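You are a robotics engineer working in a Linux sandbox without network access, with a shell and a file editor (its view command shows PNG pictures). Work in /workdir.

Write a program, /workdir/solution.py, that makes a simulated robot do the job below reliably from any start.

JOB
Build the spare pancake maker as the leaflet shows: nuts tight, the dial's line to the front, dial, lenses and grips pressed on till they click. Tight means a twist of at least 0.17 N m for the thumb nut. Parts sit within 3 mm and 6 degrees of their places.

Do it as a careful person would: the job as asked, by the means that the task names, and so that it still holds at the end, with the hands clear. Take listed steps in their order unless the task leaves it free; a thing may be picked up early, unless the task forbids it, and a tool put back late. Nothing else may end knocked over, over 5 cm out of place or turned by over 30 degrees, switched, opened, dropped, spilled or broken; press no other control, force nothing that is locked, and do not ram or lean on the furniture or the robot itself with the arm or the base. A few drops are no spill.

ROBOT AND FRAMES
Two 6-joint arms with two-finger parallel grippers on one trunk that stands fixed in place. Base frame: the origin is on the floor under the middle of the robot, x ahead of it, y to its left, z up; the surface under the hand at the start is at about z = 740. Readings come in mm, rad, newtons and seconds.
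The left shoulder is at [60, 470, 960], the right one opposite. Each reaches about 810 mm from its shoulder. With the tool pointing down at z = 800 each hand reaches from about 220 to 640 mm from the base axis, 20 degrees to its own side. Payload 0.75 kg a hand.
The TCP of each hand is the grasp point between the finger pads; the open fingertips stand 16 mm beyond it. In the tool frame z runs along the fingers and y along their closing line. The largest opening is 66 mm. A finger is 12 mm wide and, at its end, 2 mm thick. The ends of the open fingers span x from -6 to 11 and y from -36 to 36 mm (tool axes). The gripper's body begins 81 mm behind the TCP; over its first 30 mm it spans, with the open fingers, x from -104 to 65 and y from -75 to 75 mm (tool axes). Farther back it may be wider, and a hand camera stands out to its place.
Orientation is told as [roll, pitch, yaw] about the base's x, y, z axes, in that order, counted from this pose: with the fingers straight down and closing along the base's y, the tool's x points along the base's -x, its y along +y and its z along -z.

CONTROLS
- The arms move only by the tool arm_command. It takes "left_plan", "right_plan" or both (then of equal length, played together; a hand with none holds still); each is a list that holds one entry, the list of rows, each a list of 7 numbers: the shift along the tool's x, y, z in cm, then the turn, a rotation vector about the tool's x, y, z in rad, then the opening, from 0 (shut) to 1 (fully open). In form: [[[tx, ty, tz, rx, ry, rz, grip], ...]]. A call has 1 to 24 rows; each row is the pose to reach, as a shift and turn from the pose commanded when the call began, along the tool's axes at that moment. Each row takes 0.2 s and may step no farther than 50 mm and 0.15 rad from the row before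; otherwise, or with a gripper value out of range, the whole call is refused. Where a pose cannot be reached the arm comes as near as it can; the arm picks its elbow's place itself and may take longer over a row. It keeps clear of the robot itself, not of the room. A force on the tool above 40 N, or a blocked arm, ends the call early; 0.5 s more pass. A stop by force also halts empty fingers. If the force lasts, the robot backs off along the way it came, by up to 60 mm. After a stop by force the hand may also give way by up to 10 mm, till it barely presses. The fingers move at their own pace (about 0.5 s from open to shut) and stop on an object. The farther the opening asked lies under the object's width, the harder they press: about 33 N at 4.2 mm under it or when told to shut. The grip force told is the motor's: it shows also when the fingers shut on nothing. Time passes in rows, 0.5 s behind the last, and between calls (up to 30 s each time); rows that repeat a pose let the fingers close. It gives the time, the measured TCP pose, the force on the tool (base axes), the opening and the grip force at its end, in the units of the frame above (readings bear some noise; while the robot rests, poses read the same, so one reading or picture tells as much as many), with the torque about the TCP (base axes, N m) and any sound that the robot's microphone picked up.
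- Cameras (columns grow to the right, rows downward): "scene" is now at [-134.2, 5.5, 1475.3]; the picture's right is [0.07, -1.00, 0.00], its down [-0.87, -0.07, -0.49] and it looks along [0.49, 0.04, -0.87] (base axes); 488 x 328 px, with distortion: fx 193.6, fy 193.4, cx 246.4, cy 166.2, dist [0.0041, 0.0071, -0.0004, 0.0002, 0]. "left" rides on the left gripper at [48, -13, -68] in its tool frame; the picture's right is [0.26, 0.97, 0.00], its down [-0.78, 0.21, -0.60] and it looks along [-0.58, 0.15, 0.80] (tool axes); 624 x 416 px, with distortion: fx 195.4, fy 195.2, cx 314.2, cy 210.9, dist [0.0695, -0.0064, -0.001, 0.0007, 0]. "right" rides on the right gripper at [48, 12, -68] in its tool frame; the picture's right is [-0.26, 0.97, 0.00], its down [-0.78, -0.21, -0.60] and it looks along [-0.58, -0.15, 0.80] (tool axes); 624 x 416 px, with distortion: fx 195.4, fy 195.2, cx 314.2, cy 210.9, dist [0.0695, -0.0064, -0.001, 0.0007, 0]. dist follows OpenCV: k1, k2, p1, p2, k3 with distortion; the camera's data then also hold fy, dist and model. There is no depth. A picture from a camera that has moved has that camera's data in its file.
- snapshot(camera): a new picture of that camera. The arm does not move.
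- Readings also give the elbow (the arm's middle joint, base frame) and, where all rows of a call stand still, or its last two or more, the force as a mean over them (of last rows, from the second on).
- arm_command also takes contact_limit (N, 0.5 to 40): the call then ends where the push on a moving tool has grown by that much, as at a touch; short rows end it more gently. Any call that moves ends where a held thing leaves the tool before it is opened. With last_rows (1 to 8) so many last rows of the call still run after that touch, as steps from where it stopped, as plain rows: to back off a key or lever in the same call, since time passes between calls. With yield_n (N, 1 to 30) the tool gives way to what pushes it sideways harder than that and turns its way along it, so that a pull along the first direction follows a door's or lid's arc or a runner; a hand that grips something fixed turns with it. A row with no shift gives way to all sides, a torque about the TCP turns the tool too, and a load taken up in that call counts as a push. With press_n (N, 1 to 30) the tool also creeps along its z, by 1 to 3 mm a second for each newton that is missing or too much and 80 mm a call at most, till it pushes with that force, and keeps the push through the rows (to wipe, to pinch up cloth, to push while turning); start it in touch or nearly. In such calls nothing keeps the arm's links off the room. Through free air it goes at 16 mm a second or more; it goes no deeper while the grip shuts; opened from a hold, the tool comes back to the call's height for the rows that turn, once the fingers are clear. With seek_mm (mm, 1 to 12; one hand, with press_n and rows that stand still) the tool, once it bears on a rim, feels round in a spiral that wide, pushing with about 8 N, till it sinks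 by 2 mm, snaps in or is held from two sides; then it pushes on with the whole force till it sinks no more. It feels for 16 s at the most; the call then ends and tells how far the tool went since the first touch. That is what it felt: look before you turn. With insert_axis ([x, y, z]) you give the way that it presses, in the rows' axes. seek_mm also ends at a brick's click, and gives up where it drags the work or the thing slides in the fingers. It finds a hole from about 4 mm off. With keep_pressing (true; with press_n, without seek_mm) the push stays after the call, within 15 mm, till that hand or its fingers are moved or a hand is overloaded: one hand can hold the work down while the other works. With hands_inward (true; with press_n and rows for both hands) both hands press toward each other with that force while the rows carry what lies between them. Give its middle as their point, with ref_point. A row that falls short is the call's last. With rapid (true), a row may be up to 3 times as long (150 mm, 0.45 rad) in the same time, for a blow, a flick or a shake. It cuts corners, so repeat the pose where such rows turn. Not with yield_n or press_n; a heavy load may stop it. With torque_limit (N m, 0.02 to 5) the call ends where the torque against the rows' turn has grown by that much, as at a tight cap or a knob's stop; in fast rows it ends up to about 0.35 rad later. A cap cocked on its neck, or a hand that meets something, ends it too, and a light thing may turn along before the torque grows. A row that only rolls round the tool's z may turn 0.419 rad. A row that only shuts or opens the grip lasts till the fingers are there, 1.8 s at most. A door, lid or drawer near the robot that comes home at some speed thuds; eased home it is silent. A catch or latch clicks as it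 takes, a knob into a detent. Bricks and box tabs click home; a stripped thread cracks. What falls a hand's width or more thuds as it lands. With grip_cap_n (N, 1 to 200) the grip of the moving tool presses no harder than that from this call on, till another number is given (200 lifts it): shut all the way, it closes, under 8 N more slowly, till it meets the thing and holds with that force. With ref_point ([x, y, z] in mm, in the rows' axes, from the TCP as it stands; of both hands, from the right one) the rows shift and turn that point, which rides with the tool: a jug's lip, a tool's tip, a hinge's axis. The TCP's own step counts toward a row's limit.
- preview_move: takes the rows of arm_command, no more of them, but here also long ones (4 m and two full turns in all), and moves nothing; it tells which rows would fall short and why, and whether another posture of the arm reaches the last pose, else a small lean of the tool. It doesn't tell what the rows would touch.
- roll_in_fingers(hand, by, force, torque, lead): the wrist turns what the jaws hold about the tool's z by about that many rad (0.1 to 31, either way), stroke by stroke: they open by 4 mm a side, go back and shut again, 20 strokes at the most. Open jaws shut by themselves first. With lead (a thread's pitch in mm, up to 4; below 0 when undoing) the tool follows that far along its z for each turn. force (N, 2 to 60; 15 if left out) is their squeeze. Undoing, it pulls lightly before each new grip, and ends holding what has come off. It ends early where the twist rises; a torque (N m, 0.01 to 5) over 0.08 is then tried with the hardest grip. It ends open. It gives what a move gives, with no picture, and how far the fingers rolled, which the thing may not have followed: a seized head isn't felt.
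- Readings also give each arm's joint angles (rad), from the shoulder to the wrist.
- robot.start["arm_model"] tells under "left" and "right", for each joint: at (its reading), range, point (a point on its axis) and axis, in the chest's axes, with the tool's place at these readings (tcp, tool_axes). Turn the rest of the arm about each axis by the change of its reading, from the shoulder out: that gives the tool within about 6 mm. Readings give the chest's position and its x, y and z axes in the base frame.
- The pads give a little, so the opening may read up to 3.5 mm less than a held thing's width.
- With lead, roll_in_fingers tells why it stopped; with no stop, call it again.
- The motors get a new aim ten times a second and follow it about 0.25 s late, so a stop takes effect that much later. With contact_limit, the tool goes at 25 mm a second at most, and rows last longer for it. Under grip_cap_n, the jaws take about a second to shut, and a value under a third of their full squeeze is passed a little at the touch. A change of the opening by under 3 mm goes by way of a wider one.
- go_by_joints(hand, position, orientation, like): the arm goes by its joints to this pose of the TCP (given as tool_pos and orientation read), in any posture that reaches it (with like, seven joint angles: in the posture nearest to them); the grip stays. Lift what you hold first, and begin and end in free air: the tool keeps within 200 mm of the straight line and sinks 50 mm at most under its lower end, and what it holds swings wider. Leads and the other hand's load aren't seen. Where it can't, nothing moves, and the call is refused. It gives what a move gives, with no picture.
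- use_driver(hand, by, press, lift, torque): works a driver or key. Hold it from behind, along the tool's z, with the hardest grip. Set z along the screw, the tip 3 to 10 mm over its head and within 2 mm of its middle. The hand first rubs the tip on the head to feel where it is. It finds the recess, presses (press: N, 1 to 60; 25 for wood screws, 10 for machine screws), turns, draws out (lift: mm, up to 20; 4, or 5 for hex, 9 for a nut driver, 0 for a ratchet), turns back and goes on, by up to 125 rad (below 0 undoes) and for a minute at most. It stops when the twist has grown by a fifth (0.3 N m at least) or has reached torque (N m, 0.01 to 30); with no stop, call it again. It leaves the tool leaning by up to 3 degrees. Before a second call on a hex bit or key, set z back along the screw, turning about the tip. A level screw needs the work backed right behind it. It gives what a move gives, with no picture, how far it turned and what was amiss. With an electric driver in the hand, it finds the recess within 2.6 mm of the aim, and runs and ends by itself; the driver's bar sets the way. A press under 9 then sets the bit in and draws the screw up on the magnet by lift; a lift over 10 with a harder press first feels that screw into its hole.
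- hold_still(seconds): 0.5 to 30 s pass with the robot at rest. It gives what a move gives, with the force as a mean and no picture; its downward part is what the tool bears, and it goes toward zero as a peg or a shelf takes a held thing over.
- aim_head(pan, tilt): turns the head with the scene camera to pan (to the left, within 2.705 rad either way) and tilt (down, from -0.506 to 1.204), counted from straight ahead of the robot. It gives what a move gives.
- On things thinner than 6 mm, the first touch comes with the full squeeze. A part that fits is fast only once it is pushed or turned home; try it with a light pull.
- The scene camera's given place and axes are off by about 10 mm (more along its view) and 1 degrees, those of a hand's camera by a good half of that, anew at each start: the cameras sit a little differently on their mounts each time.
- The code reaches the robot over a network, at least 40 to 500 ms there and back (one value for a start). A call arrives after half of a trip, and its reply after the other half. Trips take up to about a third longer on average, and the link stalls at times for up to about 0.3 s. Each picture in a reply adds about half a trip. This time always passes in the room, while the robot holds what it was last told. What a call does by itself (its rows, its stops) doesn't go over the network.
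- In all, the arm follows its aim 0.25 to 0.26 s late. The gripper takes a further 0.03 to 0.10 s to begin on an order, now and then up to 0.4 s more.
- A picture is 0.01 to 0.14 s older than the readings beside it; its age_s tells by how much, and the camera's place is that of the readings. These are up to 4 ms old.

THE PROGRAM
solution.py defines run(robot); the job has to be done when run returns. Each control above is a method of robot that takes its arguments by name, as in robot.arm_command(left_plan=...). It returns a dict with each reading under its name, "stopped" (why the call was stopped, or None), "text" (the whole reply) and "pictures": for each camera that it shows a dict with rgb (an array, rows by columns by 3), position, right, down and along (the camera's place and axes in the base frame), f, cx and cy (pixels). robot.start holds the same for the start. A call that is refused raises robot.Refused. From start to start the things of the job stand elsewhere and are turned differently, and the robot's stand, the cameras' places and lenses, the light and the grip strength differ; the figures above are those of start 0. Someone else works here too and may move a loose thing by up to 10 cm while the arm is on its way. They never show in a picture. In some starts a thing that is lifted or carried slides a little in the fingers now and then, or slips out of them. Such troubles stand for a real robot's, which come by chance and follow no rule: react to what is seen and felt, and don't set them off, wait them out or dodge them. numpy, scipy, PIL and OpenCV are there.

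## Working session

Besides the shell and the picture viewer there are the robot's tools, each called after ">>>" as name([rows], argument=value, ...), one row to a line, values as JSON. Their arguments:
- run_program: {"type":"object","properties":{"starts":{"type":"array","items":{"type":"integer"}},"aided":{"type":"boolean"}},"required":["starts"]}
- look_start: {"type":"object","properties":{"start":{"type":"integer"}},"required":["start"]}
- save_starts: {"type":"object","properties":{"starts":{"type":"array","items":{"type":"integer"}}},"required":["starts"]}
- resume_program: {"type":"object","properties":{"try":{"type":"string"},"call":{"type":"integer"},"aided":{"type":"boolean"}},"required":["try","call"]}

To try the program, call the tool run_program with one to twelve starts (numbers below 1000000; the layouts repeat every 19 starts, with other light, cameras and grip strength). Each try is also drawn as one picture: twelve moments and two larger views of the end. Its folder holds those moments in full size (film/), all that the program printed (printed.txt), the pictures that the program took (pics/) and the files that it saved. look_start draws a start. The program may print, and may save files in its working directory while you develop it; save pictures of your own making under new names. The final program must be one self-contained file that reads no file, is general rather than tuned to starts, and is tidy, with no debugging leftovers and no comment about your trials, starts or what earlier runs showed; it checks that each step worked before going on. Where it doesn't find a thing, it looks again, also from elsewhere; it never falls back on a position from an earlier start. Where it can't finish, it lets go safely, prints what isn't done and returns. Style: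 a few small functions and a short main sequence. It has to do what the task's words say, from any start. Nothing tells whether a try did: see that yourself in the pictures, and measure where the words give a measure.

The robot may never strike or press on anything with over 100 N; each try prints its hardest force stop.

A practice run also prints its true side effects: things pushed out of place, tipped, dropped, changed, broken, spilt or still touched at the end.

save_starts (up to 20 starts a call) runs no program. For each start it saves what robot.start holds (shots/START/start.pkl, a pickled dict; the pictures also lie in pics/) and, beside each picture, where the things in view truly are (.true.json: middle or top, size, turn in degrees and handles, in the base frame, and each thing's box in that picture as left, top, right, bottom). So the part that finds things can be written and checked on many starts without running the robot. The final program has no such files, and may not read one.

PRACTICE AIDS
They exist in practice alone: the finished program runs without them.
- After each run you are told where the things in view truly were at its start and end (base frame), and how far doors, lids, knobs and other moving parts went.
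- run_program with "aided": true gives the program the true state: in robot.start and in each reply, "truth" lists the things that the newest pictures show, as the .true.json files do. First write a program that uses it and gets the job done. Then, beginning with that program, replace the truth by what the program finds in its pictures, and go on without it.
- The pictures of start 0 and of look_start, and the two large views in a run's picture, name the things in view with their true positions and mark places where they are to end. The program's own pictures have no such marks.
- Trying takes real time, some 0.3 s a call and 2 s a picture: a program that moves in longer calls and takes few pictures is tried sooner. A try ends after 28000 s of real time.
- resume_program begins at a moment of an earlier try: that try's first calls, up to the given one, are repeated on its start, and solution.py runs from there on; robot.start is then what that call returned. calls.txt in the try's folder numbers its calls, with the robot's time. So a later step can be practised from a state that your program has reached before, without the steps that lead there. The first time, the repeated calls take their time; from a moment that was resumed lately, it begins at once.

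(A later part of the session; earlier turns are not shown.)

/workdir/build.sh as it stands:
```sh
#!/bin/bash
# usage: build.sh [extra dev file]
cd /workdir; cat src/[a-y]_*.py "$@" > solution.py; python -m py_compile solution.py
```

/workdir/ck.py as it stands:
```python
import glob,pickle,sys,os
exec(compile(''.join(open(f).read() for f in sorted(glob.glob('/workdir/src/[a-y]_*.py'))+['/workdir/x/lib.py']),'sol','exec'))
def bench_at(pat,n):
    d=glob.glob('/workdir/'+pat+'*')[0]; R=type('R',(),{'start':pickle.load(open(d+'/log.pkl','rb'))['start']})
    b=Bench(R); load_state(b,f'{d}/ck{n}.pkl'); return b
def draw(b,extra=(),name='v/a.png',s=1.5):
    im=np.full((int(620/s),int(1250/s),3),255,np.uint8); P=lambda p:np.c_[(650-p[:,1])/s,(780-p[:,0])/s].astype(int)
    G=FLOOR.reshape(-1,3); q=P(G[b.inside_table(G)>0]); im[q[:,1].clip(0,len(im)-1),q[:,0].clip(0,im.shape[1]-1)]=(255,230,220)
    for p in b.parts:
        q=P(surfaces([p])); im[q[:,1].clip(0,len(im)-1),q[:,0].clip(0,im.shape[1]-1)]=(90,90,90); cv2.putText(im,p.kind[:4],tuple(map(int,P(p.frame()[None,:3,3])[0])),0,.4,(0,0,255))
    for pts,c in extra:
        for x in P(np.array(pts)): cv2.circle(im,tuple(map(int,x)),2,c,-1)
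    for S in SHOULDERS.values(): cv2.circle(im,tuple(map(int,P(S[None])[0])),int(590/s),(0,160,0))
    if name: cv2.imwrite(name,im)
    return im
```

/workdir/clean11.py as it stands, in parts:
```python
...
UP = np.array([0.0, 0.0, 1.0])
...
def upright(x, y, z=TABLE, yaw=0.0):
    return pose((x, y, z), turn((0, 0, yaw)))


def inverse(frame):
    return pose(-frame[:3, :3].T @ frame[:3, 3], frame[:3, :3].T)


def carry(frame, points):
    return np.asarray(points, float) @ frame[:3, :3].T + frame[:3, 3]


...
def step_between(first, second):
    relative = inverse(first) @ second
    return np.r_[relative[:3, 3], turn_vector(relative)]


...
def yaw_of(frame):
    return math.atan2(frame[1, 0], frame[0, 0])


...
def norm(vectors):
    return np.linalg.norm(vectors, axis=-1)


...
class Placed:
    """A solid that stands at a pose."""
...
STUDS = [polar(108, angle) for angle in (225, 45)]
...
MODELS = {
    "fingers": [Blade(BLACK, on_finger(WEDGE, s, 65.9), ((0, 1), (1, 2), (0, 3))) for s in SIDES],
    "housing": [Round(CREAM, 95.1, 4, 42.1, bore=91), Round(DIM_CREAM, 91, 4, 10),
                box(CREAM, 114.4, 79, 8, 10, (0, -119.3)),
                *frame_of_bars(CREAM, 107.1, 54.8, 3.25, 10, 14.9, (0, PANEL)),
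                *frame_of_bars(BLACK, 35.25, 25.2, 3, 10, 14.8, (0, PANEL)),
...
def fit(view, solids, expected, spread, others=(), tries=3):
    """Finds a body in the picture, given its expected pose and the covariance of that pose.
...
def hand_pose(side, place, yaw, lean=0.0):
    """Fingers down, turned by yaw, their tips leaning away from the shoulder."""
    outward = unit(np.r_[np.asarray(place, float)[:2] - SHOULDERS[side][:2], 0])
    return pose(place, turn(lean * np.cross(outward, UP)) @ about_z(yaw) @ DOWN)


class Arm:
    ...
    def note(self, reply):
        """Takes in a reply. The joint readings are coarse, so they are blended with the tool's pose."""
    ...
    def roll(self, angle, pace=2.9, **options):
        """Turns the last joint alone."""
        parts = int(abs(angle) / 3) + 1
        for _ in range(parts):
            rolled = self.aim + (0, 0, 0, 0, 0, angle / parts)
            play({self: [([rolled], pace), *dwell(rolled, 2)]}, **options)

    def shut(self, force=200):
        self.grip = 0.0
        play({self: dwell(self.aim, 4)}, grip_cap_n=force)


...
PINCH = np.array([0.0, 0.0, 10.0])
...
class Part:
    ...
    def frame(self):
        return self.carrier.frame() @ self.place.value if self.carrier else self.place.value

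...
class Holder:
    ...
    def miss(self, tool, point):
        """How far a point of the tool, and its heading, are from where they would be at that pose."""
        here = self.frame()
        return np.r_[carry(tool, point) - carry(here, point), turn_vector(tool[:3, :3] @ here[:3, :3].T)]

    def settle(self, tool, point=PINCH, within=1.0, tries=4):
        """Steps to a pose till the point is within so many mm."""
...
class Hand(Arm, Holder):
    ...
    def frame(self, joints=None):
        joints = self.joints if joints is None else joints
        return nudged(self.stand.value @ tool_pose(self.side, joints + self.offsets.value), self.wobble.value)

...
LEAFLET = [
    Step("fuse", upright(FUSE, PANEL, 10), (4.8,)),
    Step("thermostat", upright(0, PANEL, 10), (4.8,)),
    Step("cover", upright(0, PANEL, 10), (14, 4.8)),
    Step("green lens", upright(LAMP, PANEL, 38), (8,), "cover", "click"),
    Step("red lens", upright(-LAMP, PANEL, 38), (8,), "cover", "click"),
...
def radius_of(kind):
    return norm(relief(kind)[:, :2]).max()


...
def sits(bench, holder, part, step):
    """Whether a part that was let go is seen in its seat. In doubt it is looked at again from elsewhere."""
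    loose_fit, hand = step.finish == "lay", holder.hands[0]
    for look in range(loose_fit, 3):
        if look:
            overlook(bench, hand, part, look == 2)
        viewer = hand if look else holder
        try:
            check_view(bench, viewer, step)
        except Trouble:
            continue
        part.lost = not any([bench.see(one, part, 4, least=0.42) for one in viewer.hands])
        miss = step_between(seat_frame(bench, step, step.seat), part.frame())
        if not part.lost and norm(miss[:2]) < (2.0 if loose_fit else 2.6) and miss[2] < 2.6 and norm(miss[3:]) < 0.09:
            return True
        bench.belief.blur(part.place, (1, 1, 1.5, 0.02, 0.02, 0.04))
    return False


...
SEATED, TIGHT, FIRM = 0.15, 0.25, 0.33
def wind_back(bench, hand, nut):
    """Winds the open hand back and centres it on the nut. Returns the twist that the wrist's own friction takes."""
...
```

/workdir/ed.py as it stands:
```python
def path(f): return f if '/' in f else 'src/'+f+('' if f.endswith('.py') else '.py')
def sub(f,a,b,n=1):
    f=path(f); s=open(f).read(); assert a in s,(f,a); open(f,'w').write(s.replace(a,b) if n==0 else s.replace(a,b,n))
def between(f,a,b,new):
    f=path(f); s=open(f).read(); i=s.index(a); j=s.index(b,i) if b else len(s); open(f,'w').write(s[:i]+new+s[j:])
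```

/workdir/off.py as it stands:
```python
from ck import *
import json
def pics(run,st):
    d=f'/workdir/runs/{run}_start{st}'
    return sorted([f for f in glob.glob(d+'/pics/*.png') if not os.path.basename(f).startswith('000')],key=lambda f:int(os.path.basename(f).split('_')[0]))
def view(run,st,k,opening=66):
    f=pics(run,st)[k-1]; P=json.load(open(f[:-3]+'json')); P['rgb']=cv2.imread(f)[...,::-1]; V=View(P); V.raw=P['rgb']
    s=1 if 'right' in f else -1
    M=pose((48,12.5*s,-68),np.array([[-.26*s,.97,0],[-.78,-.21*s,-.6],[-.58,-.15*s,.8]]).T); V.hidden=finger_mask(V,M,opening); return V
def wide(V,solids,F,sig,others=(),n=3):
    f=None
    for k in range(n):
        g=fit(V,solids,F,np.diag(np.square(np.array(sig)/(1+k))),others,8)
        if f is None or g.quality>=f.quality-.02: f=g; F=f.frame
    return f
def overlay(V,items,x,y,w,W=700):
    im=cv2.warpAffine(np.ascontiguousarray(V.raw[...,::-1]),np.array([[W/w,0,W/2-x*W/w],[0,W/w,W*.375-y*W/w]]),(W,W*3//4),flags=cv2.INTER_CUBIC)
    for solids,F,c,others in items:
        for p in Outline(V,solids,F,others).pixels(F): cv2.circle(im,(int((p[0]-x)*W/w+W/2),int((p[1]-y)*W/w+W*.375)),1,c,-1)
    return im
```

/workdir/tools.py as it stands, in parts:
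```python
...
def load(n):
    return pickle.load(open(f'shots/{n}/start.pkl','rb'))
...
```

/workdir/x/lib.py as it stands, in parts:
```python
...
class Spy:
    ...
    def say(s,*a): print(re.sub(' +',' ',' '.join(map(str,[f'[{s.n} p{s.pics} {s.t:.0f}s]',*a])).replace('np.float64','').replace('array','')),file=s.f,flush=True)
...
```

View /workdir/v/a.png

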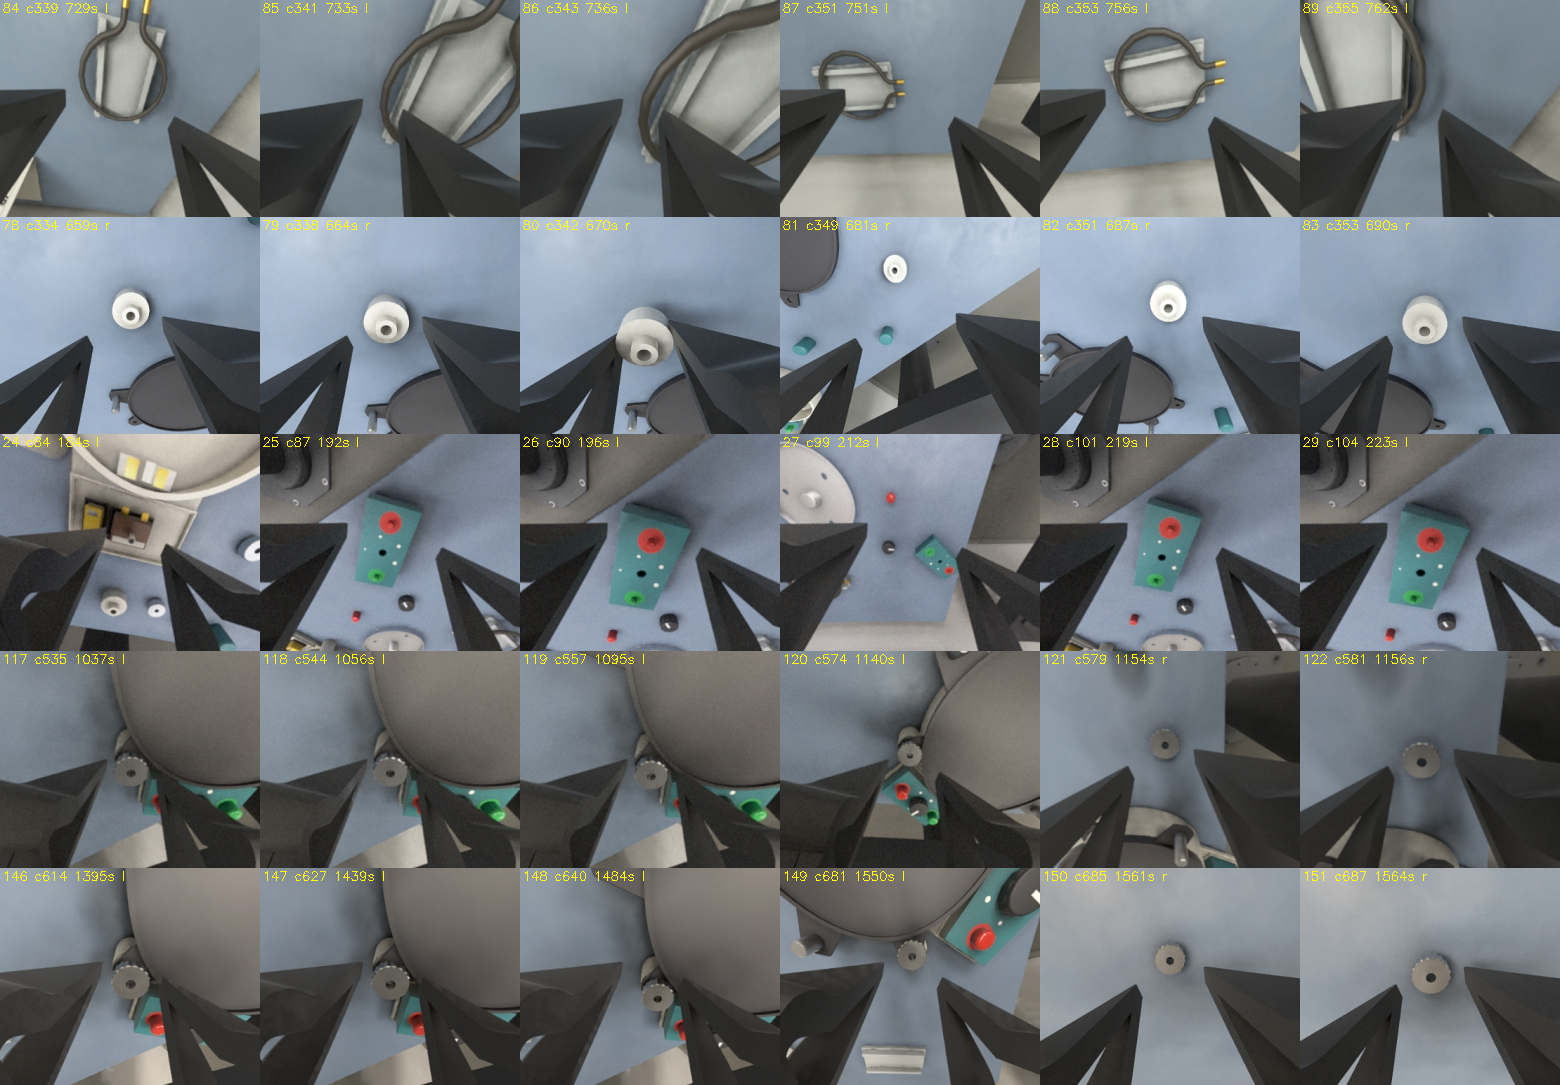

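```bash
cd /workdir; export OMP_NUM_THREADS=1
cat > t55.py <<'E'
from ck import *
import collections
R=collections.defaultdict(list)
for d in sorted(glob.glob('runs/02[4567]_start*')):
    f=open(d+'/log.pkl','rb'); H={}; held=None; cur=None
    while True:
        try: e=pickle.load(f)
        except Exception: break
        if e['tag']!='see': continue
        if e['held']: held=e['kind']; cnt=0
        if e['kind']=='housing' and e['ok']: H[e['pic']]=e['frame']
        if e['kind']==held and not e['held'] and e['on']=='Part' and e['pic'] in H and e['ok']:
            cnt+=1
            if cnt<(2 if held=='plate' else 1): continue
            rel=inverse(H[e['pic']])@e['frame']; st=min([s for s in LEAFLET if s.kind==held],key=lambda s:norm(s.seat[:3,3]-rel[:3,3]))
            m=step_between(st.seat,rel)
            if norm(m[:2])<8 and st.finish!='click': R[held].append((m[2],norm(rel[2,:2]),max(carry(rel,[(*a,0) for a in STUDS])[:,2])-42,e['q'],d[5:]))
            held=None
for k,v in R.items():
    a=np.array([x[:4] for x in v]); lift=a[:,0]+a[:,1]*radius_of(k)
    print(k,len(v),'z',np.percentile(a[:,0],[0,50,90,100]),'tilt',np.degrees(np.percentile(a[:,1],[50,90,100])),'lift',np.sort(lift)[[len(v)//2,-4,-3,-2,-1]], [v[i][4] for i in np.argsort(-lift)[:2]], np.sort(a[:,2]) if k=='plate' else '')
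E
python t55.py
```

```text
Traceback (most recent call last):
  File "/workdir/t55.py", line 5, in <module>
    f=open(d+'/log.pkl','rb'); H={}; held=None; cur=None
FileNotFoundError: [Errno 2] No such file or directory: 'runs/025_start39/log.pkl'
```

```bash
cd /workdir; export OMP_NUM_THREADS=1; ls runs | tr '\n' ' ' | tail -c 700; ls runs/024_start39 runs/027_start57 | head -30; sed -i "s#for d in sorted(glob.glob('runs/02\[4567\]_start\*')):#for d in sorted(os.path.dirname(p) for p in glob.glob('runs/02[4567]_start*/log.pkl')):#" t55.py; python t55.py; df -h . | tail -1
```

```text
2_start2 012_start3 013_start1 014_start0 015_start0 016_start0 016_start16 016_start2 016_start7 017_start20 017_start22 017_start24 017_start27 017_start30 017_start32 017_start35 017_start37 018_start0 018_start2 018_start7 019_start0 019_start10 019_start3 019_start7 020_start0 021_start0 022_start0 023_start0 024_start39 024_start41 024_start42 024_start43 024_start46 024_start47 024_start49 024_start52 024_start53 024_start54 025_start39 026_start39 027_start57 027_start59 027_start62 027_start63 027_start64 027_start67 027_start69 027_start70 027_start74 027_start75 028_start76 028_start77 028_start79 028_start80 028_start84 028_start85 028_start87 028_start90 028_start91 028_start92 runs/024_start39:
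calls.txt
ck102.pkl
ck1041.pkl
ck1063.pkl
ck1088.pkl
ck1145.pkl
ck132.pkl
ck154.pkl
ck178.pkl
ck204.pkl
ck296.pkl
ck327.pkl
ck354.pkl
ck376.pkl
ck414.pkl
ck446.pkl
ck482.pkl
ck508.pkl
ck51.pkl
ck535.pkl
ck560.pkl
ck635.pkl
ck676.pkl
ck703.pkl
ck75.pkl
ck830.pkl
ck855.pkl
ck882.pkl
film
fuse 20 z [-0.5  0.2  1.1  2.1] tilt [0.8 1.1 1.4] lift [0.3 1.1 1.3 1.9 2.3] ['027_start70', '024_start42'] 
thermostat 20 z [-1.2 -0.3  0.6  0.8] tilt [0.9 1.3 1.6] lift [0.1 0.6 0.9 1.  1. ] ['027_start75', '024_start54'] 
cover 20 z [-0.7  0.4  0.5  1. ] tilt [0.4 0.6 0.8] lift [0.8 1.1 1.1 1.2 1.7] ['024_start39', '024_start54'] 
shield 18 z [0.  0.3 0.4 0.5] tilt [0.2 0.5 0.6] lift [0.6 0.8 0.8 0.9 1.2] ['024_start47', '024_start53'] 
insulator 54 z [-0.9  0.1  0.4  2.2] tilt [0.3 0.5 0.9] lift [0.2 0.5 0.6 1.9 2.3] ['024_start53', '024_start39'] 
element 17 z [-2.6  0.5  0.7  0.7] tilt [0.5 1.  1.4] lift [0.7 1.2 1.5 1.7 1.8] ['027_start67', '027_start70'] 
plate 16 z [-0.7  0.3  3.5  9.4] tilt [0.3 1.6 4.2] lift [ 1.   2.   5.9  7.8 18.5] ['024_start54', '024_start47'] [-0.5 -0.2  0.2  0.3  0.4  0.5  0.5  0.6  0.6  0.9  1.   1.   1.8  5.5  7.1 17.3]
nut 31 z [-0.9  0.4  1.   2.4] tilt [0.5 0.9 1.3] lift [0.5 1.1 1.3 2.  2.5] ['024_start47', '027_start59'] 
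/dev/vda        252G  8.1G   74G  10% /
```

```bash
cd /workdir; export OMP_NUM_THREADS=1; grep -h "FINAL plate\|TROUBLE.*plate" runs/024_start{47,54,53,46,41,52,49}/trace.txt | cut -c1-150; cat > t56.py <<'E'
from off import *
for st,ks,(x,y,a) in ((92,(143,144),(375,160,-146)),(87,(148,149,162,163),(350,147,42)),(91,(143,144),(379,159,-152))):
  for k in ks:
    V=view('028',st,k,20); best=None
    solids=MODELS['housing']+[Placed(s,e.seat) for e in LEAFLET[:11] for s in MODELS[e.kind]]; P=LEAFLET[11].seat
    both=solids+[Placed(s,P) for s in MODELS['plate']]
    for dx in (-15,15,45):
      for dy in (-20,0,20):
        F=inverse(V.told)@upright(x+dx,y+dy,740,np.radians(a))
        f=wide(V,both,F,(8,8,8,.03,.03,.08),n=2)
        if best is None or f.quality>best.quality: best=f
    H=wide(V,solids,best.frame,(2,2,2,.01,.01,.01),[(MODELS['plate'],best.frame@P)]).frame
    f=fit(V,MODELS['plate'],H@P,np.diag(np.square((.8,.8,1.,.02,.02,.02))),[(solids,H)],4); m=step_between(H@P,f.frame)
    print(st,k,round(best.quality,2),round(f.quality,2),m*(1,1,1,57,57,57),'lift',round(m[2]+126*norm(m[3:5]),1),carry(inverse(H@P)@f.frame,[(*s,0) for s in STUDS])[:,2])
E
python t56.py
```

```text
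[502 p122 916s] FINAL plate [1.2 0.5 1. ] [ 0.4 -0.2 0.1] truth (([ 0.7, 0.2, 42. ]), 0, 0) wall 1520 cpu 77
[640 p157 1305s] !!!! TROUBLE the plate does not sit right ['work', 'advance', 'fit_part']
[551 p126 1103s] FINAL plate [-0.8 -0.7 -0.4] [-0.2 0.1 0.2] truth (([-1.1, -1.1, 42. ]), 0, 0) wall 1807 cpu 84
[602 p146 1100s] FINAL plate [-0.1 0.3 -0.4] [ 0.4 -0.2 0.4] truth (([-0.1, 1.2, 42. ]), 180, 0) wall 1816 cpu 93
[617 p135 1310s] FINAL plate [ 0.2 0.5 -1.1] [-0.2 -0.1 0.5] truth (([ 0.5, 0.3, 42. ]), -180, 0) wall 2165 cpu 91
[584 p150 1130s] FINAL plate [0.1 0.7 0.7] [-0.3 0.1 0.1] truth (([ 0.7, -0.1, 42. ]), 0, 0) wall 1770 cpu 101
92 143 0.49 0.58 [-0.3  0.1  2.2 -0.5  0.5  0.3] lift 3.9 [3.7 0.8]
92 144 0.58 0.67 [-0.6  0.4  2.7 -0.5  1.7 -0.2] lift 6.7 [ 5.7 -0.2]
87 148 0.56 0.6 [ 0.5 -0.1  2.5  0.9 -0.8 -0.3] lift 5.1 [0.2 4.7]
87 149 0.57 0.72 [ 1.7 -1.2 -0.2 -0.1 -0.8 -0.6] lift 1.7 [-1.3  0.9]
87 162 0.57 0.62 [ 0.4 -0.6  0.5 -0.2  0.2 -0.2] lift 1.2 [ 1.1 -0. ]
87 163 0.58 0.71 [ 0.7 -0.9  0.6  0.2 -0.1 -0.3] lift 1.0 [0.3 0.9]
91 143 0.57 0.67 [ 0.2 -0.7 -0.9  0.5  1.3 -0.2] lift 2.2 [ 0.2 -2. ]
91 144 0.73 0.72 [-0.2  0.1 -0.   0.1  0.2 -0.3] lift 0.4 [ 0.  -0.1]
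```

```bash
cd /workdir; python sheet.py 028 76 156 179
```

```text
190 190
```

View /workdir/v/a.png

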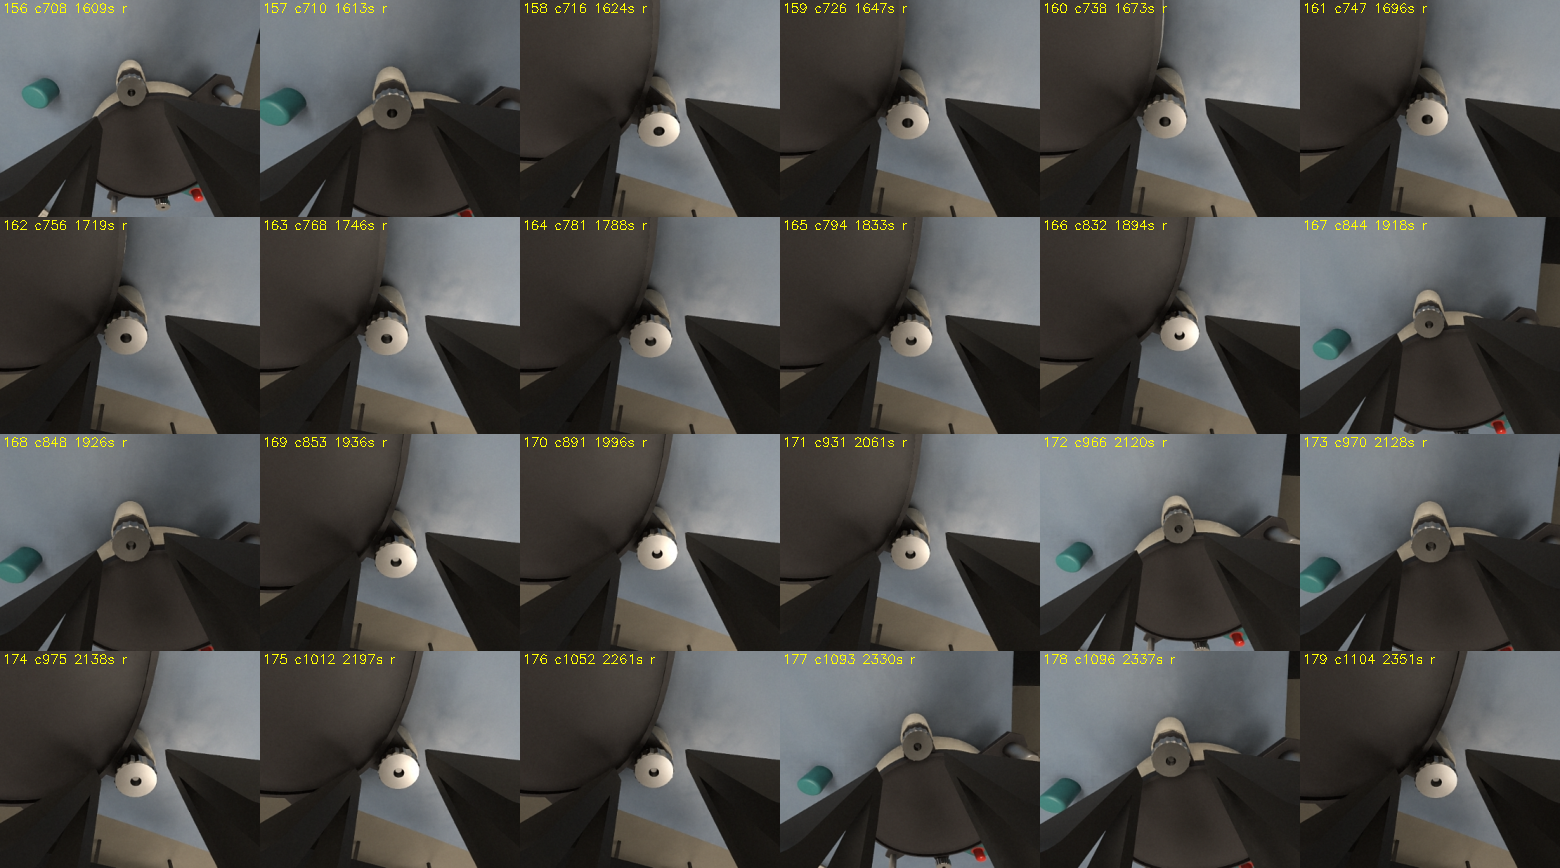

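```bash
cd /workdir; export OMP_NUM_THREADS=1; python - <<'E'
from ed import *
sub('k_moves','''        if not part.lost and norm(miss[:2]) < (2.0 if loose_fit else 2.6) and miss[2] < 2.6 and norm(miss[3:]) < 0.09:
            return True
''','''        if not part.lost and miss[2] + radius_of(part.kind) * norm(miss[3:5]) > 2.8:
            return False
        if not part.lost and norm(miss[:2]) < (2.0 if loose_fit else 2.6) and norm(miss[3:]) < 0.09:
            return True
''')
sub('k_moves','''"""Whether a part that was let go is seen in its seat. In doubt it is looked at again from elsewhere."""''',
'''"""Whether a part that was let go is seen in its seat, and down all round. In doubt it is looked at again from
    elsewhere."""''')
E
cat > x/e12.py <<'E'

FIRST=11
def tweak(spy,G):
    def tighten2(hand,idle):
        b=spy.bench; nut=[p for p in b.parts if p.kind=='nut' and p.step and not p.tight][0]
        spy.say('NUTTEST',hand.side,'idle',idle)
        def rd(r): return [r[hand.side+k] for k in ('_grip_force','_opening')]
        for limit in (0.17,0.21,0.25,0.3,0.36):
            wind_back(b,hand,nut); hand.shut(); q=hand.joints[5]; t0=hand.twist; stop=None
            try: hand.roll(1.1,0.2,torque_limit=limit)
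            except Halt as e: stop=str(e)[15:110]
            spy.say('LIMIT',limit,f'from {t0:.2f} went {hand.joints[5]-q:.2f}',stop)
        wind_back(b,hand,nut); hand.shut(); tw=[]; de=[]
        r=spy.hold_still(seconds=0.5); spy.say('GRIP',rd(r))
        try:
            for k in range(28): hand.roll(0.035); tw.append(round(hand.twist*100)); de.append(round((hand.aim-hand.joints)[5]*1040))
        except Halt as e: pass
        spy.say('STEPS',tw,de)
        wind_back(b,hand,nut); hand.roll(2.9); hand.settle(hand_pose(hand.side, nut.frame()[:3,3]+UP*14.5+PINCH, yaw_of(hand.frame())+math.pi))
        r=spy.roll_in_fingers(hand=hand.side,by=1.0,force=30,torque=0.22,lead=1.0); hand.note(r); hand.aim,hand.aim_known=hand.joints,False
        spy.say('RIF',r['text'].split('\n')[0][:300],r['stopped'])
        return True
    G['tighten']=tighten2
    td=G['to_do']; G['to_do']=lambda b:[s for s in td(b) if s.kind!='grip']
E
./build.sh x/lib.py x/e12.py
```

```text
(no output)
```

>>> run_program(starts=[76,80], aided=true)

```text
start 76: the program ran to its end; ended at 1628 s after 688 calls; force stops 0; side effects: none; picture: runs/029_start76/film.png
truly, at the start (base frame, mm): pancake maker housing middle [508.0, -20.0, 769.0], turned -80.0 degrees; thermostat middle [377.0, 190.0, 760.0], turned -145.0 degrees; heat fuse middle [557.0, 317.0, 748.0], turned -18.0 degrees; control cover middle [313.0, 360.0, 758.0], turned 109.0 degrees; heat shield middle [543.0, 201.0, 752.0], turned -102.0 degrees; insulator middle [464.0, -252.0, 753.0], turned 27.0 degrees; insulator middle [383.0, -213.0, 753.0], turned 105.0 degrees; insulator middle [309.0, -55.0, 753.0], turned 167.0 degrees; heating element middle [467.0, 440.0, 764.0], turned -107.0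 degrees; hot plate middle [634.0, -365.0, 755.0], turned 96.0 degrees; heat dial middle [318.0, 266.0, 748.0], turned -73.0 degrees; red lens middle [422.0, 257.0, 748.0], turned -8.0 degrees; green lens middle [303.0, 167.0, 748.0], turned -110.0 degrees; thumb nut middle [322.0, 124.0, 747.0], turned 114.0 degrees; handle grip middle [404.0, -276.0, 757.0], turned -100.0 degrees; thumb nut middle [438.0, -196.0, 747.0], turned -64.0 degrees
truly, at the end (base frame, mm): pancake maker housing middle [385.0, 47.0, 769.0], turned -120.0 degrees; thermostat middle [377.0, 190.0, 760.0], turned -145.0 degrees; heat fuse middle [557.0, 317.0, 748.0], turned -18.0 degrees; control cover middle [313.0, 360.0, 758.0], turned 109.0 degrees; heat shield middle [543.0, 201.0, 752.0], turned -102.0 degrees; insulator middle [427.0, -454.0, 753.0], turned -17.0 degrees; insulator middle [477.0, -504.0, 753.0], turned 62.0 degrees; insulator middle [284.0, -31.0, 753.0], turned -147.0 degrees; heating element middle [467.0, 440.0, 764.0], turned -107.0 degrees; hot plate middle [412.0, 32.0, 797.0], turned -119.0 degrees; heat dial middle [318.0, 266.0, 748.0], turned -73.0 degrees; red lens middle [422.0, 257.0, 748.0], turned -8.0 degrees; green lens middle [301.0, 172.0, 748.0], turned -113.0 degrees; thumb nut middle [383.0, 136.0, 794.0], turned -110.0 degrees; handle grip middle [352.0, -407.0, 757.0], turned -97.0 degrees; thumb nut middle [441.0, -73.0, 794.0], turned -174.0 degrees
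The pancake maker is built.

start 80: the program ran to its end; ended at 1360 s after 687 calls; force stops 0; side effects: none; picture: runs/029_start80/film.png
truly, at the start (base frame, mm): pancake maker housing middle [506.0, 0.0, 769.0], turned -89.0 degrees; thermostat middle [313.0, 182.0, 760.0], turned -106.0 degrees; heat fuse middle [410.0, 336.0, 748.0], turned -61.0 degrees; control cover middle [306.0, 276.0, 758.0], turned 99.0 degrees; heat shield middle [497.0, 219.0, 752.0], turned -173.0 degrees; insulator middle [358.0, -373.0, 753.0], turned -24.0 degrees; insulator middle [382.0, -186.0, 753.0], turned -178.0 degrees; insulator middle [363.0, -258.0, 753.0], turned 74.0 degrees; heating element middle [537.0, 413.0, 764.0], turned -110.0 degrees; hot plate middle [529.0, -264.0, 755.0], turned -84.0 degrees; heat dial middle [381.0, 289.0, 748.0], turned 71.0 degrees; red lens middle [274.0, 128.0, 748.0], turned -60.0 degrees; green lens middle [346.0, -56.0, 748.0], turned -108.0 degrees; thumb nut middle [297.0, -50.0, 747.0], turned -109.0 degrees; handle grip middle [302.0, -172.0, 757.0], turned 172.0 degrees; thumb nut middle [294.0, -100.0, 747.0], turned -35.0 degrees
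truly, at the end (base frame, mm): pancake maker housing middle [413.0, 58.0, 769.0], turned -129.0 degrees; thermostat middle [313.0, 182.0, 760.0], turned -106.0 degrees; heat fuse middle [410.0, 336.0, 748.0], turned -61.0 degrees; control cover middle [306.0, 276.0, 758.0], turned 99.0 degrees; heat shield middle [497.0, 219.0, 752.0], turned -173.0 degrees; insulator middle [358.0, -373.0, 753.0], turned -24.0 degrees; insulator middle [444.0, -417.0, 753.0], turned 139.0 degrees; insulator middle [495.0, -466.0, 753.0], turned 24.0 degrees; heating element middle [537.0, 413.0, 764.0], turned -110.0 degrees; hot plate middle [439.0, 38.0, 797.0], turned -129.0 degrees; heat dial middle [381.0, 289.0, 748.0], turned 71.0 degrees; red lens middle [274.0, 128.0, 748.0], turned -60.0 degrees; thumb nut middle [450.0, -69.0, 794.0], turned -25.0 degrees; handle grip middle [419.0, -491.0, 757.0], turned 82.0 degrees; thumb nut middle [426.0, 145.0, 794.0], turned -66.0 degrees; handle grip middle [292.0, -282.0, 757.0], turned -104.0 degrees
The pancake maker is built.
```

```bash
cd /workdir; for s in 76 80; do echo == $s; grep -h "NUTTEST\|LIMIT\|STEPS\|GRIP\|RIF\|TROUBLE\|< roll_in\|FINAL\|roll 1.10" runs/029_start$s/trace.txt | sed 's/^\[[0-9]* p[0-9]* //; s/the commanded pose.*//; s/{.*//' | cut -c1-330; done
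```

```text
== 76
582s] FINAL plate [-0.2 -0.2 -0.1] [ 0. -0. 0.4] truth (([-0.5, -0.2, 42. ]), 0, 0) wall 957 cpu 61
643s] FINAL nut [-0.1 0.1 0. ] [0. 0. 0.] truth (([-76. , -76.4, 53. ]), 40, 0) wall 1074 cpu 65
878s] NUTTEST left idle 0.0675
898s] roll 1.10 q6=-2.48 twist=-0.09 defl=0.00 0.0 
898s] LIMIT 0.17 from -0.02 went 0.40 stopped in row 17 (left hand): the held thing left the tool; 
918s] roll 1.10 q6=-2.56 twist=-0.04 defl=0.00 21.6 
918s] LIMIT 0.21 from -0.02 went 0.35 stopped in row 15 (left hand): the torque grew by the amount asked; 
933s] roll 1.10 q6=-2.52 twist=-0.06 defl=0.00 21.8 
933s] LIMIT 0.25 from 0.08 went 0.38 stopped in row 16 (left hand): the torque grew by the amount asked; 
956s] roll 1.10 q6=-1.82 twist=0.01 defl=0.11 21.8 
956s] LIMIT 0.3 from 0.00 went 1.09 None
981s] roll 1.10 q6=-1.80 twist=0.00 defl=0.05 21.8 
981s] LIMIT 0.36 from 0.01 went 1.10 None
994s] GRIP [19.5, 23.2]
1037s] STEPS [17, 12, 6, 10, 5, 3, 3, -5, 7, 12, 29, 31, 36, 32, 27, 30, 27, 30, 22, 29, 18, 21, 15, 19, 17, 17, -3, 12] [11, 10, 6, 3, 5, 5, 1, -2, 3, 7, 12, 12, 15, 12, 9, 17, 9, 17, 12, 12, 11, 16, 5, 11, 16, 11, 0, 7]
1083s] < roll_in_fingers ['fingers rolled: 0.559', 'strokes: 2', 'stopped: the twist at the wrist rose to the torque asked for'] the twist at the wrist rose to the torque asked for
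1083s] RIF t: 1082.8 the twist at the wrist rose to the torque asked for
1090s] FINAL screw True (([-77.3, -76.9, 47. ]), 9, 0) est [-76.3 -76.3 47. ] housing (([418. , 43.5, 740. ]), -115) -114.5
1143s] FINAL nut [ 0.3 0.2 -0. ] [-0. 0. -0.] truth (([76.8, 75.5, 53. ]), -67, 0) wall 2155 cpu 82
1398s] NUTTEST right idle 0.08499999999999999
1421s] roll 1.10 q6=-2.78 twist=-0.10 defl=0.00 0.0 
1421s] LIMIT 0.17 from 0.07 went 0.13 stopped in row 6 (right hand): the held thing left the tool; 
1451s] roll 1.10 q6=-1.81 twist=0.11 defl=0.13 16.5 
1451s] LIMIT 0.21 from 0.08 went 1.10 None
1477s] roll 1.10 q6=-1.80 twist=0.26 defl=0.18 23.0 
1477s] LIMIT 0.25 from 0.06 went 1.09 None
1495s] roll 1.10 q6=-2.86 twist=-0.10 defl=0.00 21.8 
1495s] LIMIT 0.3 from 0.02 went 0.05 stopped in row 3 (right hand): the torque grew by the amount asked; 
1517s] roll 1.10 q6=-1.82 twist=0.20 defl=0.18 22.7 
1517s] LIMIT 0.36 from 0.02 went 1.09 None
1533s] GRIP [20.4, 21.8]
1577s] STEPS [13, 19, 28, 34, 28, 32, 32, 32, 27, 30, 21, 27, 22, 16, 21, 19, 21, 9, 10, 9, 7, -7, 1, 9, 22, 26, 29, 32] [18, 18, 20, 27, 16, 22, 20, 18, 22, 22, 17, 19, 19, 16, 19, 14, 12, 6, 15, 6, 5, 1, 3, 7, 18, 18, 20, 22]
1611s] < roll_in_fingers ['fingers rolled: 0.14', 'strokes: 1', 'stopped: the grip shut on nothing'] the grip shut on nothing
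1611s] RIF t: 1610.6 the grip shut on nothing
1618s] FINAL screw True (([75.9, 76.5, 47. ]), -54, 0) est [76.6 76.4 46.9] housing (([412.7, 31. , 740. ]), -120) -119.1
== 80
497s] FINAL plate [-0.4 0.5 -0.1] [ 0. -0. -0.1] truth (([-1.3, 0.2, 42. ]), 0, 0) wall 880 cpu 87
547s] FINAL nut [-0. -0. 0.] [0. 0. 0.] truth (([-76.5, -77.5, 53. ]), 113, 0) wall 984 cpu 91
759s] NUTTEST left idle 0.07250000000000001
776s] roll 1.10 q6=-2.59 twist=-0.04 defl=0.00 21.3 
776s] LIMIT 0.17 from 0.01 went 0.33 stopped in row 14 (left hand): the torque grew by the amount asked; 
792s] roll 1.10 q6=-2.59 twist=-0.08 defl=0.00 21.3 
792s] LIMIT 0.21 from -0.05 went 0.31 stopped in row 13 (left hand): the torque grew by the amount asked; 
807s] roll 1.10 q6=-2.46 twist=0.01 defl=0.00 21.6 
807s] LIMIT 0.25 from 0.04 went 0.44 stopped in row 18 (left hand): the torque grew by the amount asked; 
824s] roll 1.10 q6=-2.45 twist=-0.06 defl=0.00 21.6 
824s] LIMIT 0.3 from 0.02 went 0.46 stopped in row 19 (left hand): the torque grew by the amount asked; 
840s] roll 1.10 q6=-2.40 twist=0.00 defl=0.00 21.6 
840s] LIMIT 0.36 from 0.01 went 0.49 stopped in row 20 (left hand): the torque grew by the amount asked; 
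853s] GRIP [32.7, 23.0]
887s] STEPS [22, 22, 19, 16, 14, 17, 10, 13, 5, 10, -6, 5, 14, 32, 42, 42, 46, 47, 46, 42, 41, 32, 33, 32, 29, 33, 22, 32] [11, 9, 9, 7, 9, 5, 6, 7, 2, 11, -1, 1, 6, 8, 20, 14, 19, 25, 16, 22, 20, 17, 14, 15, 7, 14, 9, 11]
917s] < roll_in_fingers ['fingers rolled: 0.087', 'strokes: 2', 'stopped: the twist at the wrist rose to the torque asked for'] the twist at the wrist rose to the torque asked for
917s] RIF t: 917.0 the twist at the wrist rose to the torque asked for
923s] FINAL screw True (([-76.3, -78. , 47. ]), 63, 0) est [-76.1 -76.6 47. ] housing (([451.8, 49.6, 740. ]), -123) -123.3
966s] FINAL nut [ 0.6 -0.4 0.1] [ 0. -0. -0.] truth (([76.5, 76.1, 53. ]), -170, 0) wall 1935 cpu 108
1188s] NUTTEST right idle 0.07125000000000001
1212s] roll 1.10 q6=-1.81 twist=0.08 defl=0.15 0.0 
1212s] LIMIT 0.17 from -0.08 went 1.10 None
1231s] roll 1.10 q6=-2.50 twist=-0.09 defl=0.00 21.6 
1231s] LIMIT 0.21 from -0.03 went 0.42 stopped in row 17 (right hand): the torque grew by the amount asked; 
1249s] roll 1.10 q6=-2.50 twist=-0.05 defl=0.00 21.6 
1249s] LIMIT 0.25 from 0.00 went 0.40 stopped in row 16 (right hand): the torque grew by the amount asked; 
1262s] roll 1.10 q6=-2.44 twist=-0.03 defl=0.00 21.6 
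1262s] LIMIT 0.3 from -0.04 went 0.45 stopped in row 18 (right hand): the torque grew by the amount asked; 
1278s] roll 1.10 q6=-2.31 twist=-0.06 defl=0.00 21.6 
1278s] LIMIT 0.36 from -0.01 went 0.59 stopped in row 24 (right hand): the torque grew by the amount asked; 
1287s] GRIP [32.4, 22.7]
1321s] STEPS [33, 32, 26, 18, 26, 25, 21, 14, 11, 11, 7, 4, 3, -2, 5, 9, 34, 30, 44, 45, 41, 41, 33, 35, 33, 34, 32, 34] [21, 21, 12, 14, 17, 9, 11, 16, 9, 3, 5, 1, 3, 2, 8, 4, 12, 19, 22, 17, 14, 17, 14, 13, 11, 14, 9, 18]
1346s] < roll_in_fingers ['fingers rolled: 0.279', 'strokes: 2', 'stopped: the twist at the wrist rose to the torque asked for'] the twist at the wrist rose to the torque asked for
1346s] RIF t: 1346.0 the twist at the wrist rose to the torque asked for
1351s] FINAL screw True (([75.4, 76.7, 47. ]), 104, 0) est [76.9 76.1 47. ] housing (([437.9, 37.9, 740. ]), -129) -129.8
```

```bash
cd /workdir; for s in 76 80; do awk '/NUTTEST/{c=0;on=1} on&&/settle|see |roll|LIMIT|NUT /{print; c++} /LIMIT 0.25/{on=0}' runs/029_start$s/trace.txt | grep -v "^.*< arm" | sed 's/^\[[0-9]* p[0-9]* [0-9]*s\]//; s/the commanded pose.*//; s/{.*//; s/bias.*//; s/housing ((.*//' | cut -c1-120 | grep -v "roll -\|NUT False"; done | head -90
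```

```text
 see housing ok q=0.68 chi=0 [-0.1 -0.2 0.3] [0. 0. 0.]
 see nut ok q=0.66 chi=0 [ 0.1 -0. 0. ] [0. 0. 0.]
 settle 4 [-1.3 -0.7 -3.8] -> [-0.7 1.2 -4.6] [ 0.5 -0.2 -0.1] 
 roll 1.10 q6=-2.48 twist=-0.09 defl=0.00 0.0 
 LIMIT 0.17 from -0.02 went 0.40 stopped in row 17 (left hand): the held thing left the tool; 
 see housing ok q=0.68 chi=0 [-0.1 -0.2 -0.2] [ 0. -0. -0.1]
 see nut ok q=0.64 chi=0 [ 0. -0. -0.] [ 0. -0. -0.]
 settle 4 [-4.9 2.5 -8. ] -> [-0.9 0.6 -1. ] [ 0.2 0.2 -0. ] 
 roll 1.10 q6=-2.56 twist=-0.04 defl=0.00 21.6 
 LIMIT 0.21 from -0.02 went 0.35 stopped in row 15 (left hand): the torque grew by the amount asked; 
 see housing ok q=0.67 chi=0 [-0.1 -0.1 0.2] [-0. -0. 0.]
 see nut ok q=0.64 chi=0 [ 0. -0. -0.] [ 0. -0. 0.]
 settle 1 [-1.9 1. -1.4] -> [ 0.3 0. -0. ] [ 0.1 -0.5 -0. ] 
 roll 1.10 q6=-2.52 twist=-0.06 defl=0.00 21.8 
 LIMIT 0.25 from 0.08 went 0.38 stopped in row 16 (left hand): the torque grew by the amount asked; 
 see housing ok q=0.74 chi=2 [ 2.2 -0.9 0. ] [-0.1 0. -1. ]
 see nut ok q=0.85 chi=1 [-0. -0. -0.2] [-0. 0. 0.]
 settle 4 [ -5.3 -3.2 -11.9] -> [-1.2 -1.4 -4.2] [ 0.1 0.4 -0.4] 
 roll 1.10 q6=-2.78 twist=-0.10 defl=0.00 0.0 
 LIMIT 0.17 from 0.07 went 0.13 stopped in row 6 (right hand): the held thing left the tool; 
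 see housing ok q=0.75 chi=1 [-0.1 0.2 -0.3] [-0.1 0. -0.1]
 see nut ok q=0.82 chi=1 [-0. -0. -0.1] [-0. -0. -0.]
 settle 4 [-2.2 -2.2 -7. ] -> [ 0.7 -0.6 -1.3] [ 0.1 0.2 -0.1] 
 roll 1.10 q6=-1.81 twist=0.11 defl=0.13 16.5 
 LIMIT 0.21 from 0.08 went 1.10 None
 see housing ok q=0.76 chi=3 [ 2.4 -0.7 0. ] [ 0.1 -0. -0.9]
 see nut ok q=0.76 chi=3 [-0.1 -0. -0.1] [-0. -0.1 0. ]
 settle 2 [-11.2 3.3 -2.1] -> [ 0.7 0.2 -0.9] [ 0. 0.1 -0.1] 
 roll 1.10 q6=-1.80 twist=0.26 defl=0.18 23.0 
 LIMIT 0.25 from 0.06 went 1.09 None
 see housing ok q=0.62 chi=1 [-0. -0.4 -0.2] [ 0. -0. 0.5]
 see nut ok q=0.67 chi=1 [ 0.1 -0. -0.1] [ 0. 0. -0.]
 settle 4 [-3.3 0.8 -5.2] -> [-2.2 2.1 -4.7] [ 0.5 0.6 -0.5] 
 roll 1.10 q6=-2.59 twist=-0.04 defl=0.00 21.3 
 LIMIT 0.17 from 0.01 went 0.33 stopped in row 14 (left hand): the torque grew by the amount asked; 
 see housing ok q=0.63 chi=0 [-0.2 -0.2 0.2] [-0. -0.1 -0.1]
 see nut ok q=0.64 chi=0 [-0. -0. -0.1] [ 0. -0. -0.]
 settle 4 [-2. 1.8 -6. ] -> [-1. 1.1 -3.2] [ 0.3 0.2 -0.1] 
 roll 1.10 q6=-2.59 twist=-0.08 defl=0.00 21.3 
 LIMIT 0.21 from -0.05 went 0.31 stopped in row 13 (left hand): the torque grew by the amount asked; 
 see housing ok q=0.64 chi=0 [-0. -0.5 0.1] [ 0. -0. 0.2]
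 see nut ok q=0.67 chi=0 [ 0. -0. -0.1] [ 0. -0. -0.]
 settle 1 [-2. 2.1 -3.5] -> [ 0. -0.7 -0.8] [-0.1 -0.1 0. ] 
 roll 1.10 q6=-2.46 twist=0.01 defl=0.00 21.6 
 LIMIT 0.25 from 0.04 went 0.44 stopped in row 18 (left hand): the torque grew by the amount asked; 
 see housing ok q=0.70 chi=0 [ 0.8 -0.3 0. ] [-0. 0. 0.1]
 see nut ok q=0.74 chi=0 [ 0. 0. -0.] [0. 0. 0.]
 settle 4 [ -4.3 -5.5 -10.2] -> [-0.8 -1.6 -7.4] [-0.3 0.3 -0.4] 
 roll 1.10 q6=-1.81 twist=0.08 defl=0.15 0.0 
 LIMIT 0.17 from -0.08 went 1.10 None
 see housing ok q=0.70 chi=0 [ 0.2 -0. 0.1] [-0. -0. -0.1]
 see nut ok q=0.74 chi=0 [-0.1 0. 0. ] [-0. -0. 0.]
 settle 4 [ -3.3 -2.6 -12.5] -> [-1.5 -1.7 0.4] [-0.2 0. -0.3] 
 roll 1.10 q6=-2.50 twist=-0.09 defl=0.00 21.6 
 LIMIT 0.21 from -0.03 went 0.42 stopped in row 17 (right hand): the torque grew by the amount asked; 
 see housing ok q=0.71 chi=2 [ 2.2 -0.9 -0.2] [ 0. -0. -0.8]
 see nut ok q=0.75 chi=0 [-0. 0. -0.] [ 0. -0. 0.]
 settle 4 [-4.5 -2.5 -0.6] -> [-1.5 -0.4 -2.1] [-0.3 -0. 0.1] 
 roll 1.10 q6=-2.50 twist=-0.05 defl=0.00 21.6 
 LIMIT 0.25 from 0.00 went 0.40 stopped in row 16 (right hand): the torque grew by the amount asked; 
```

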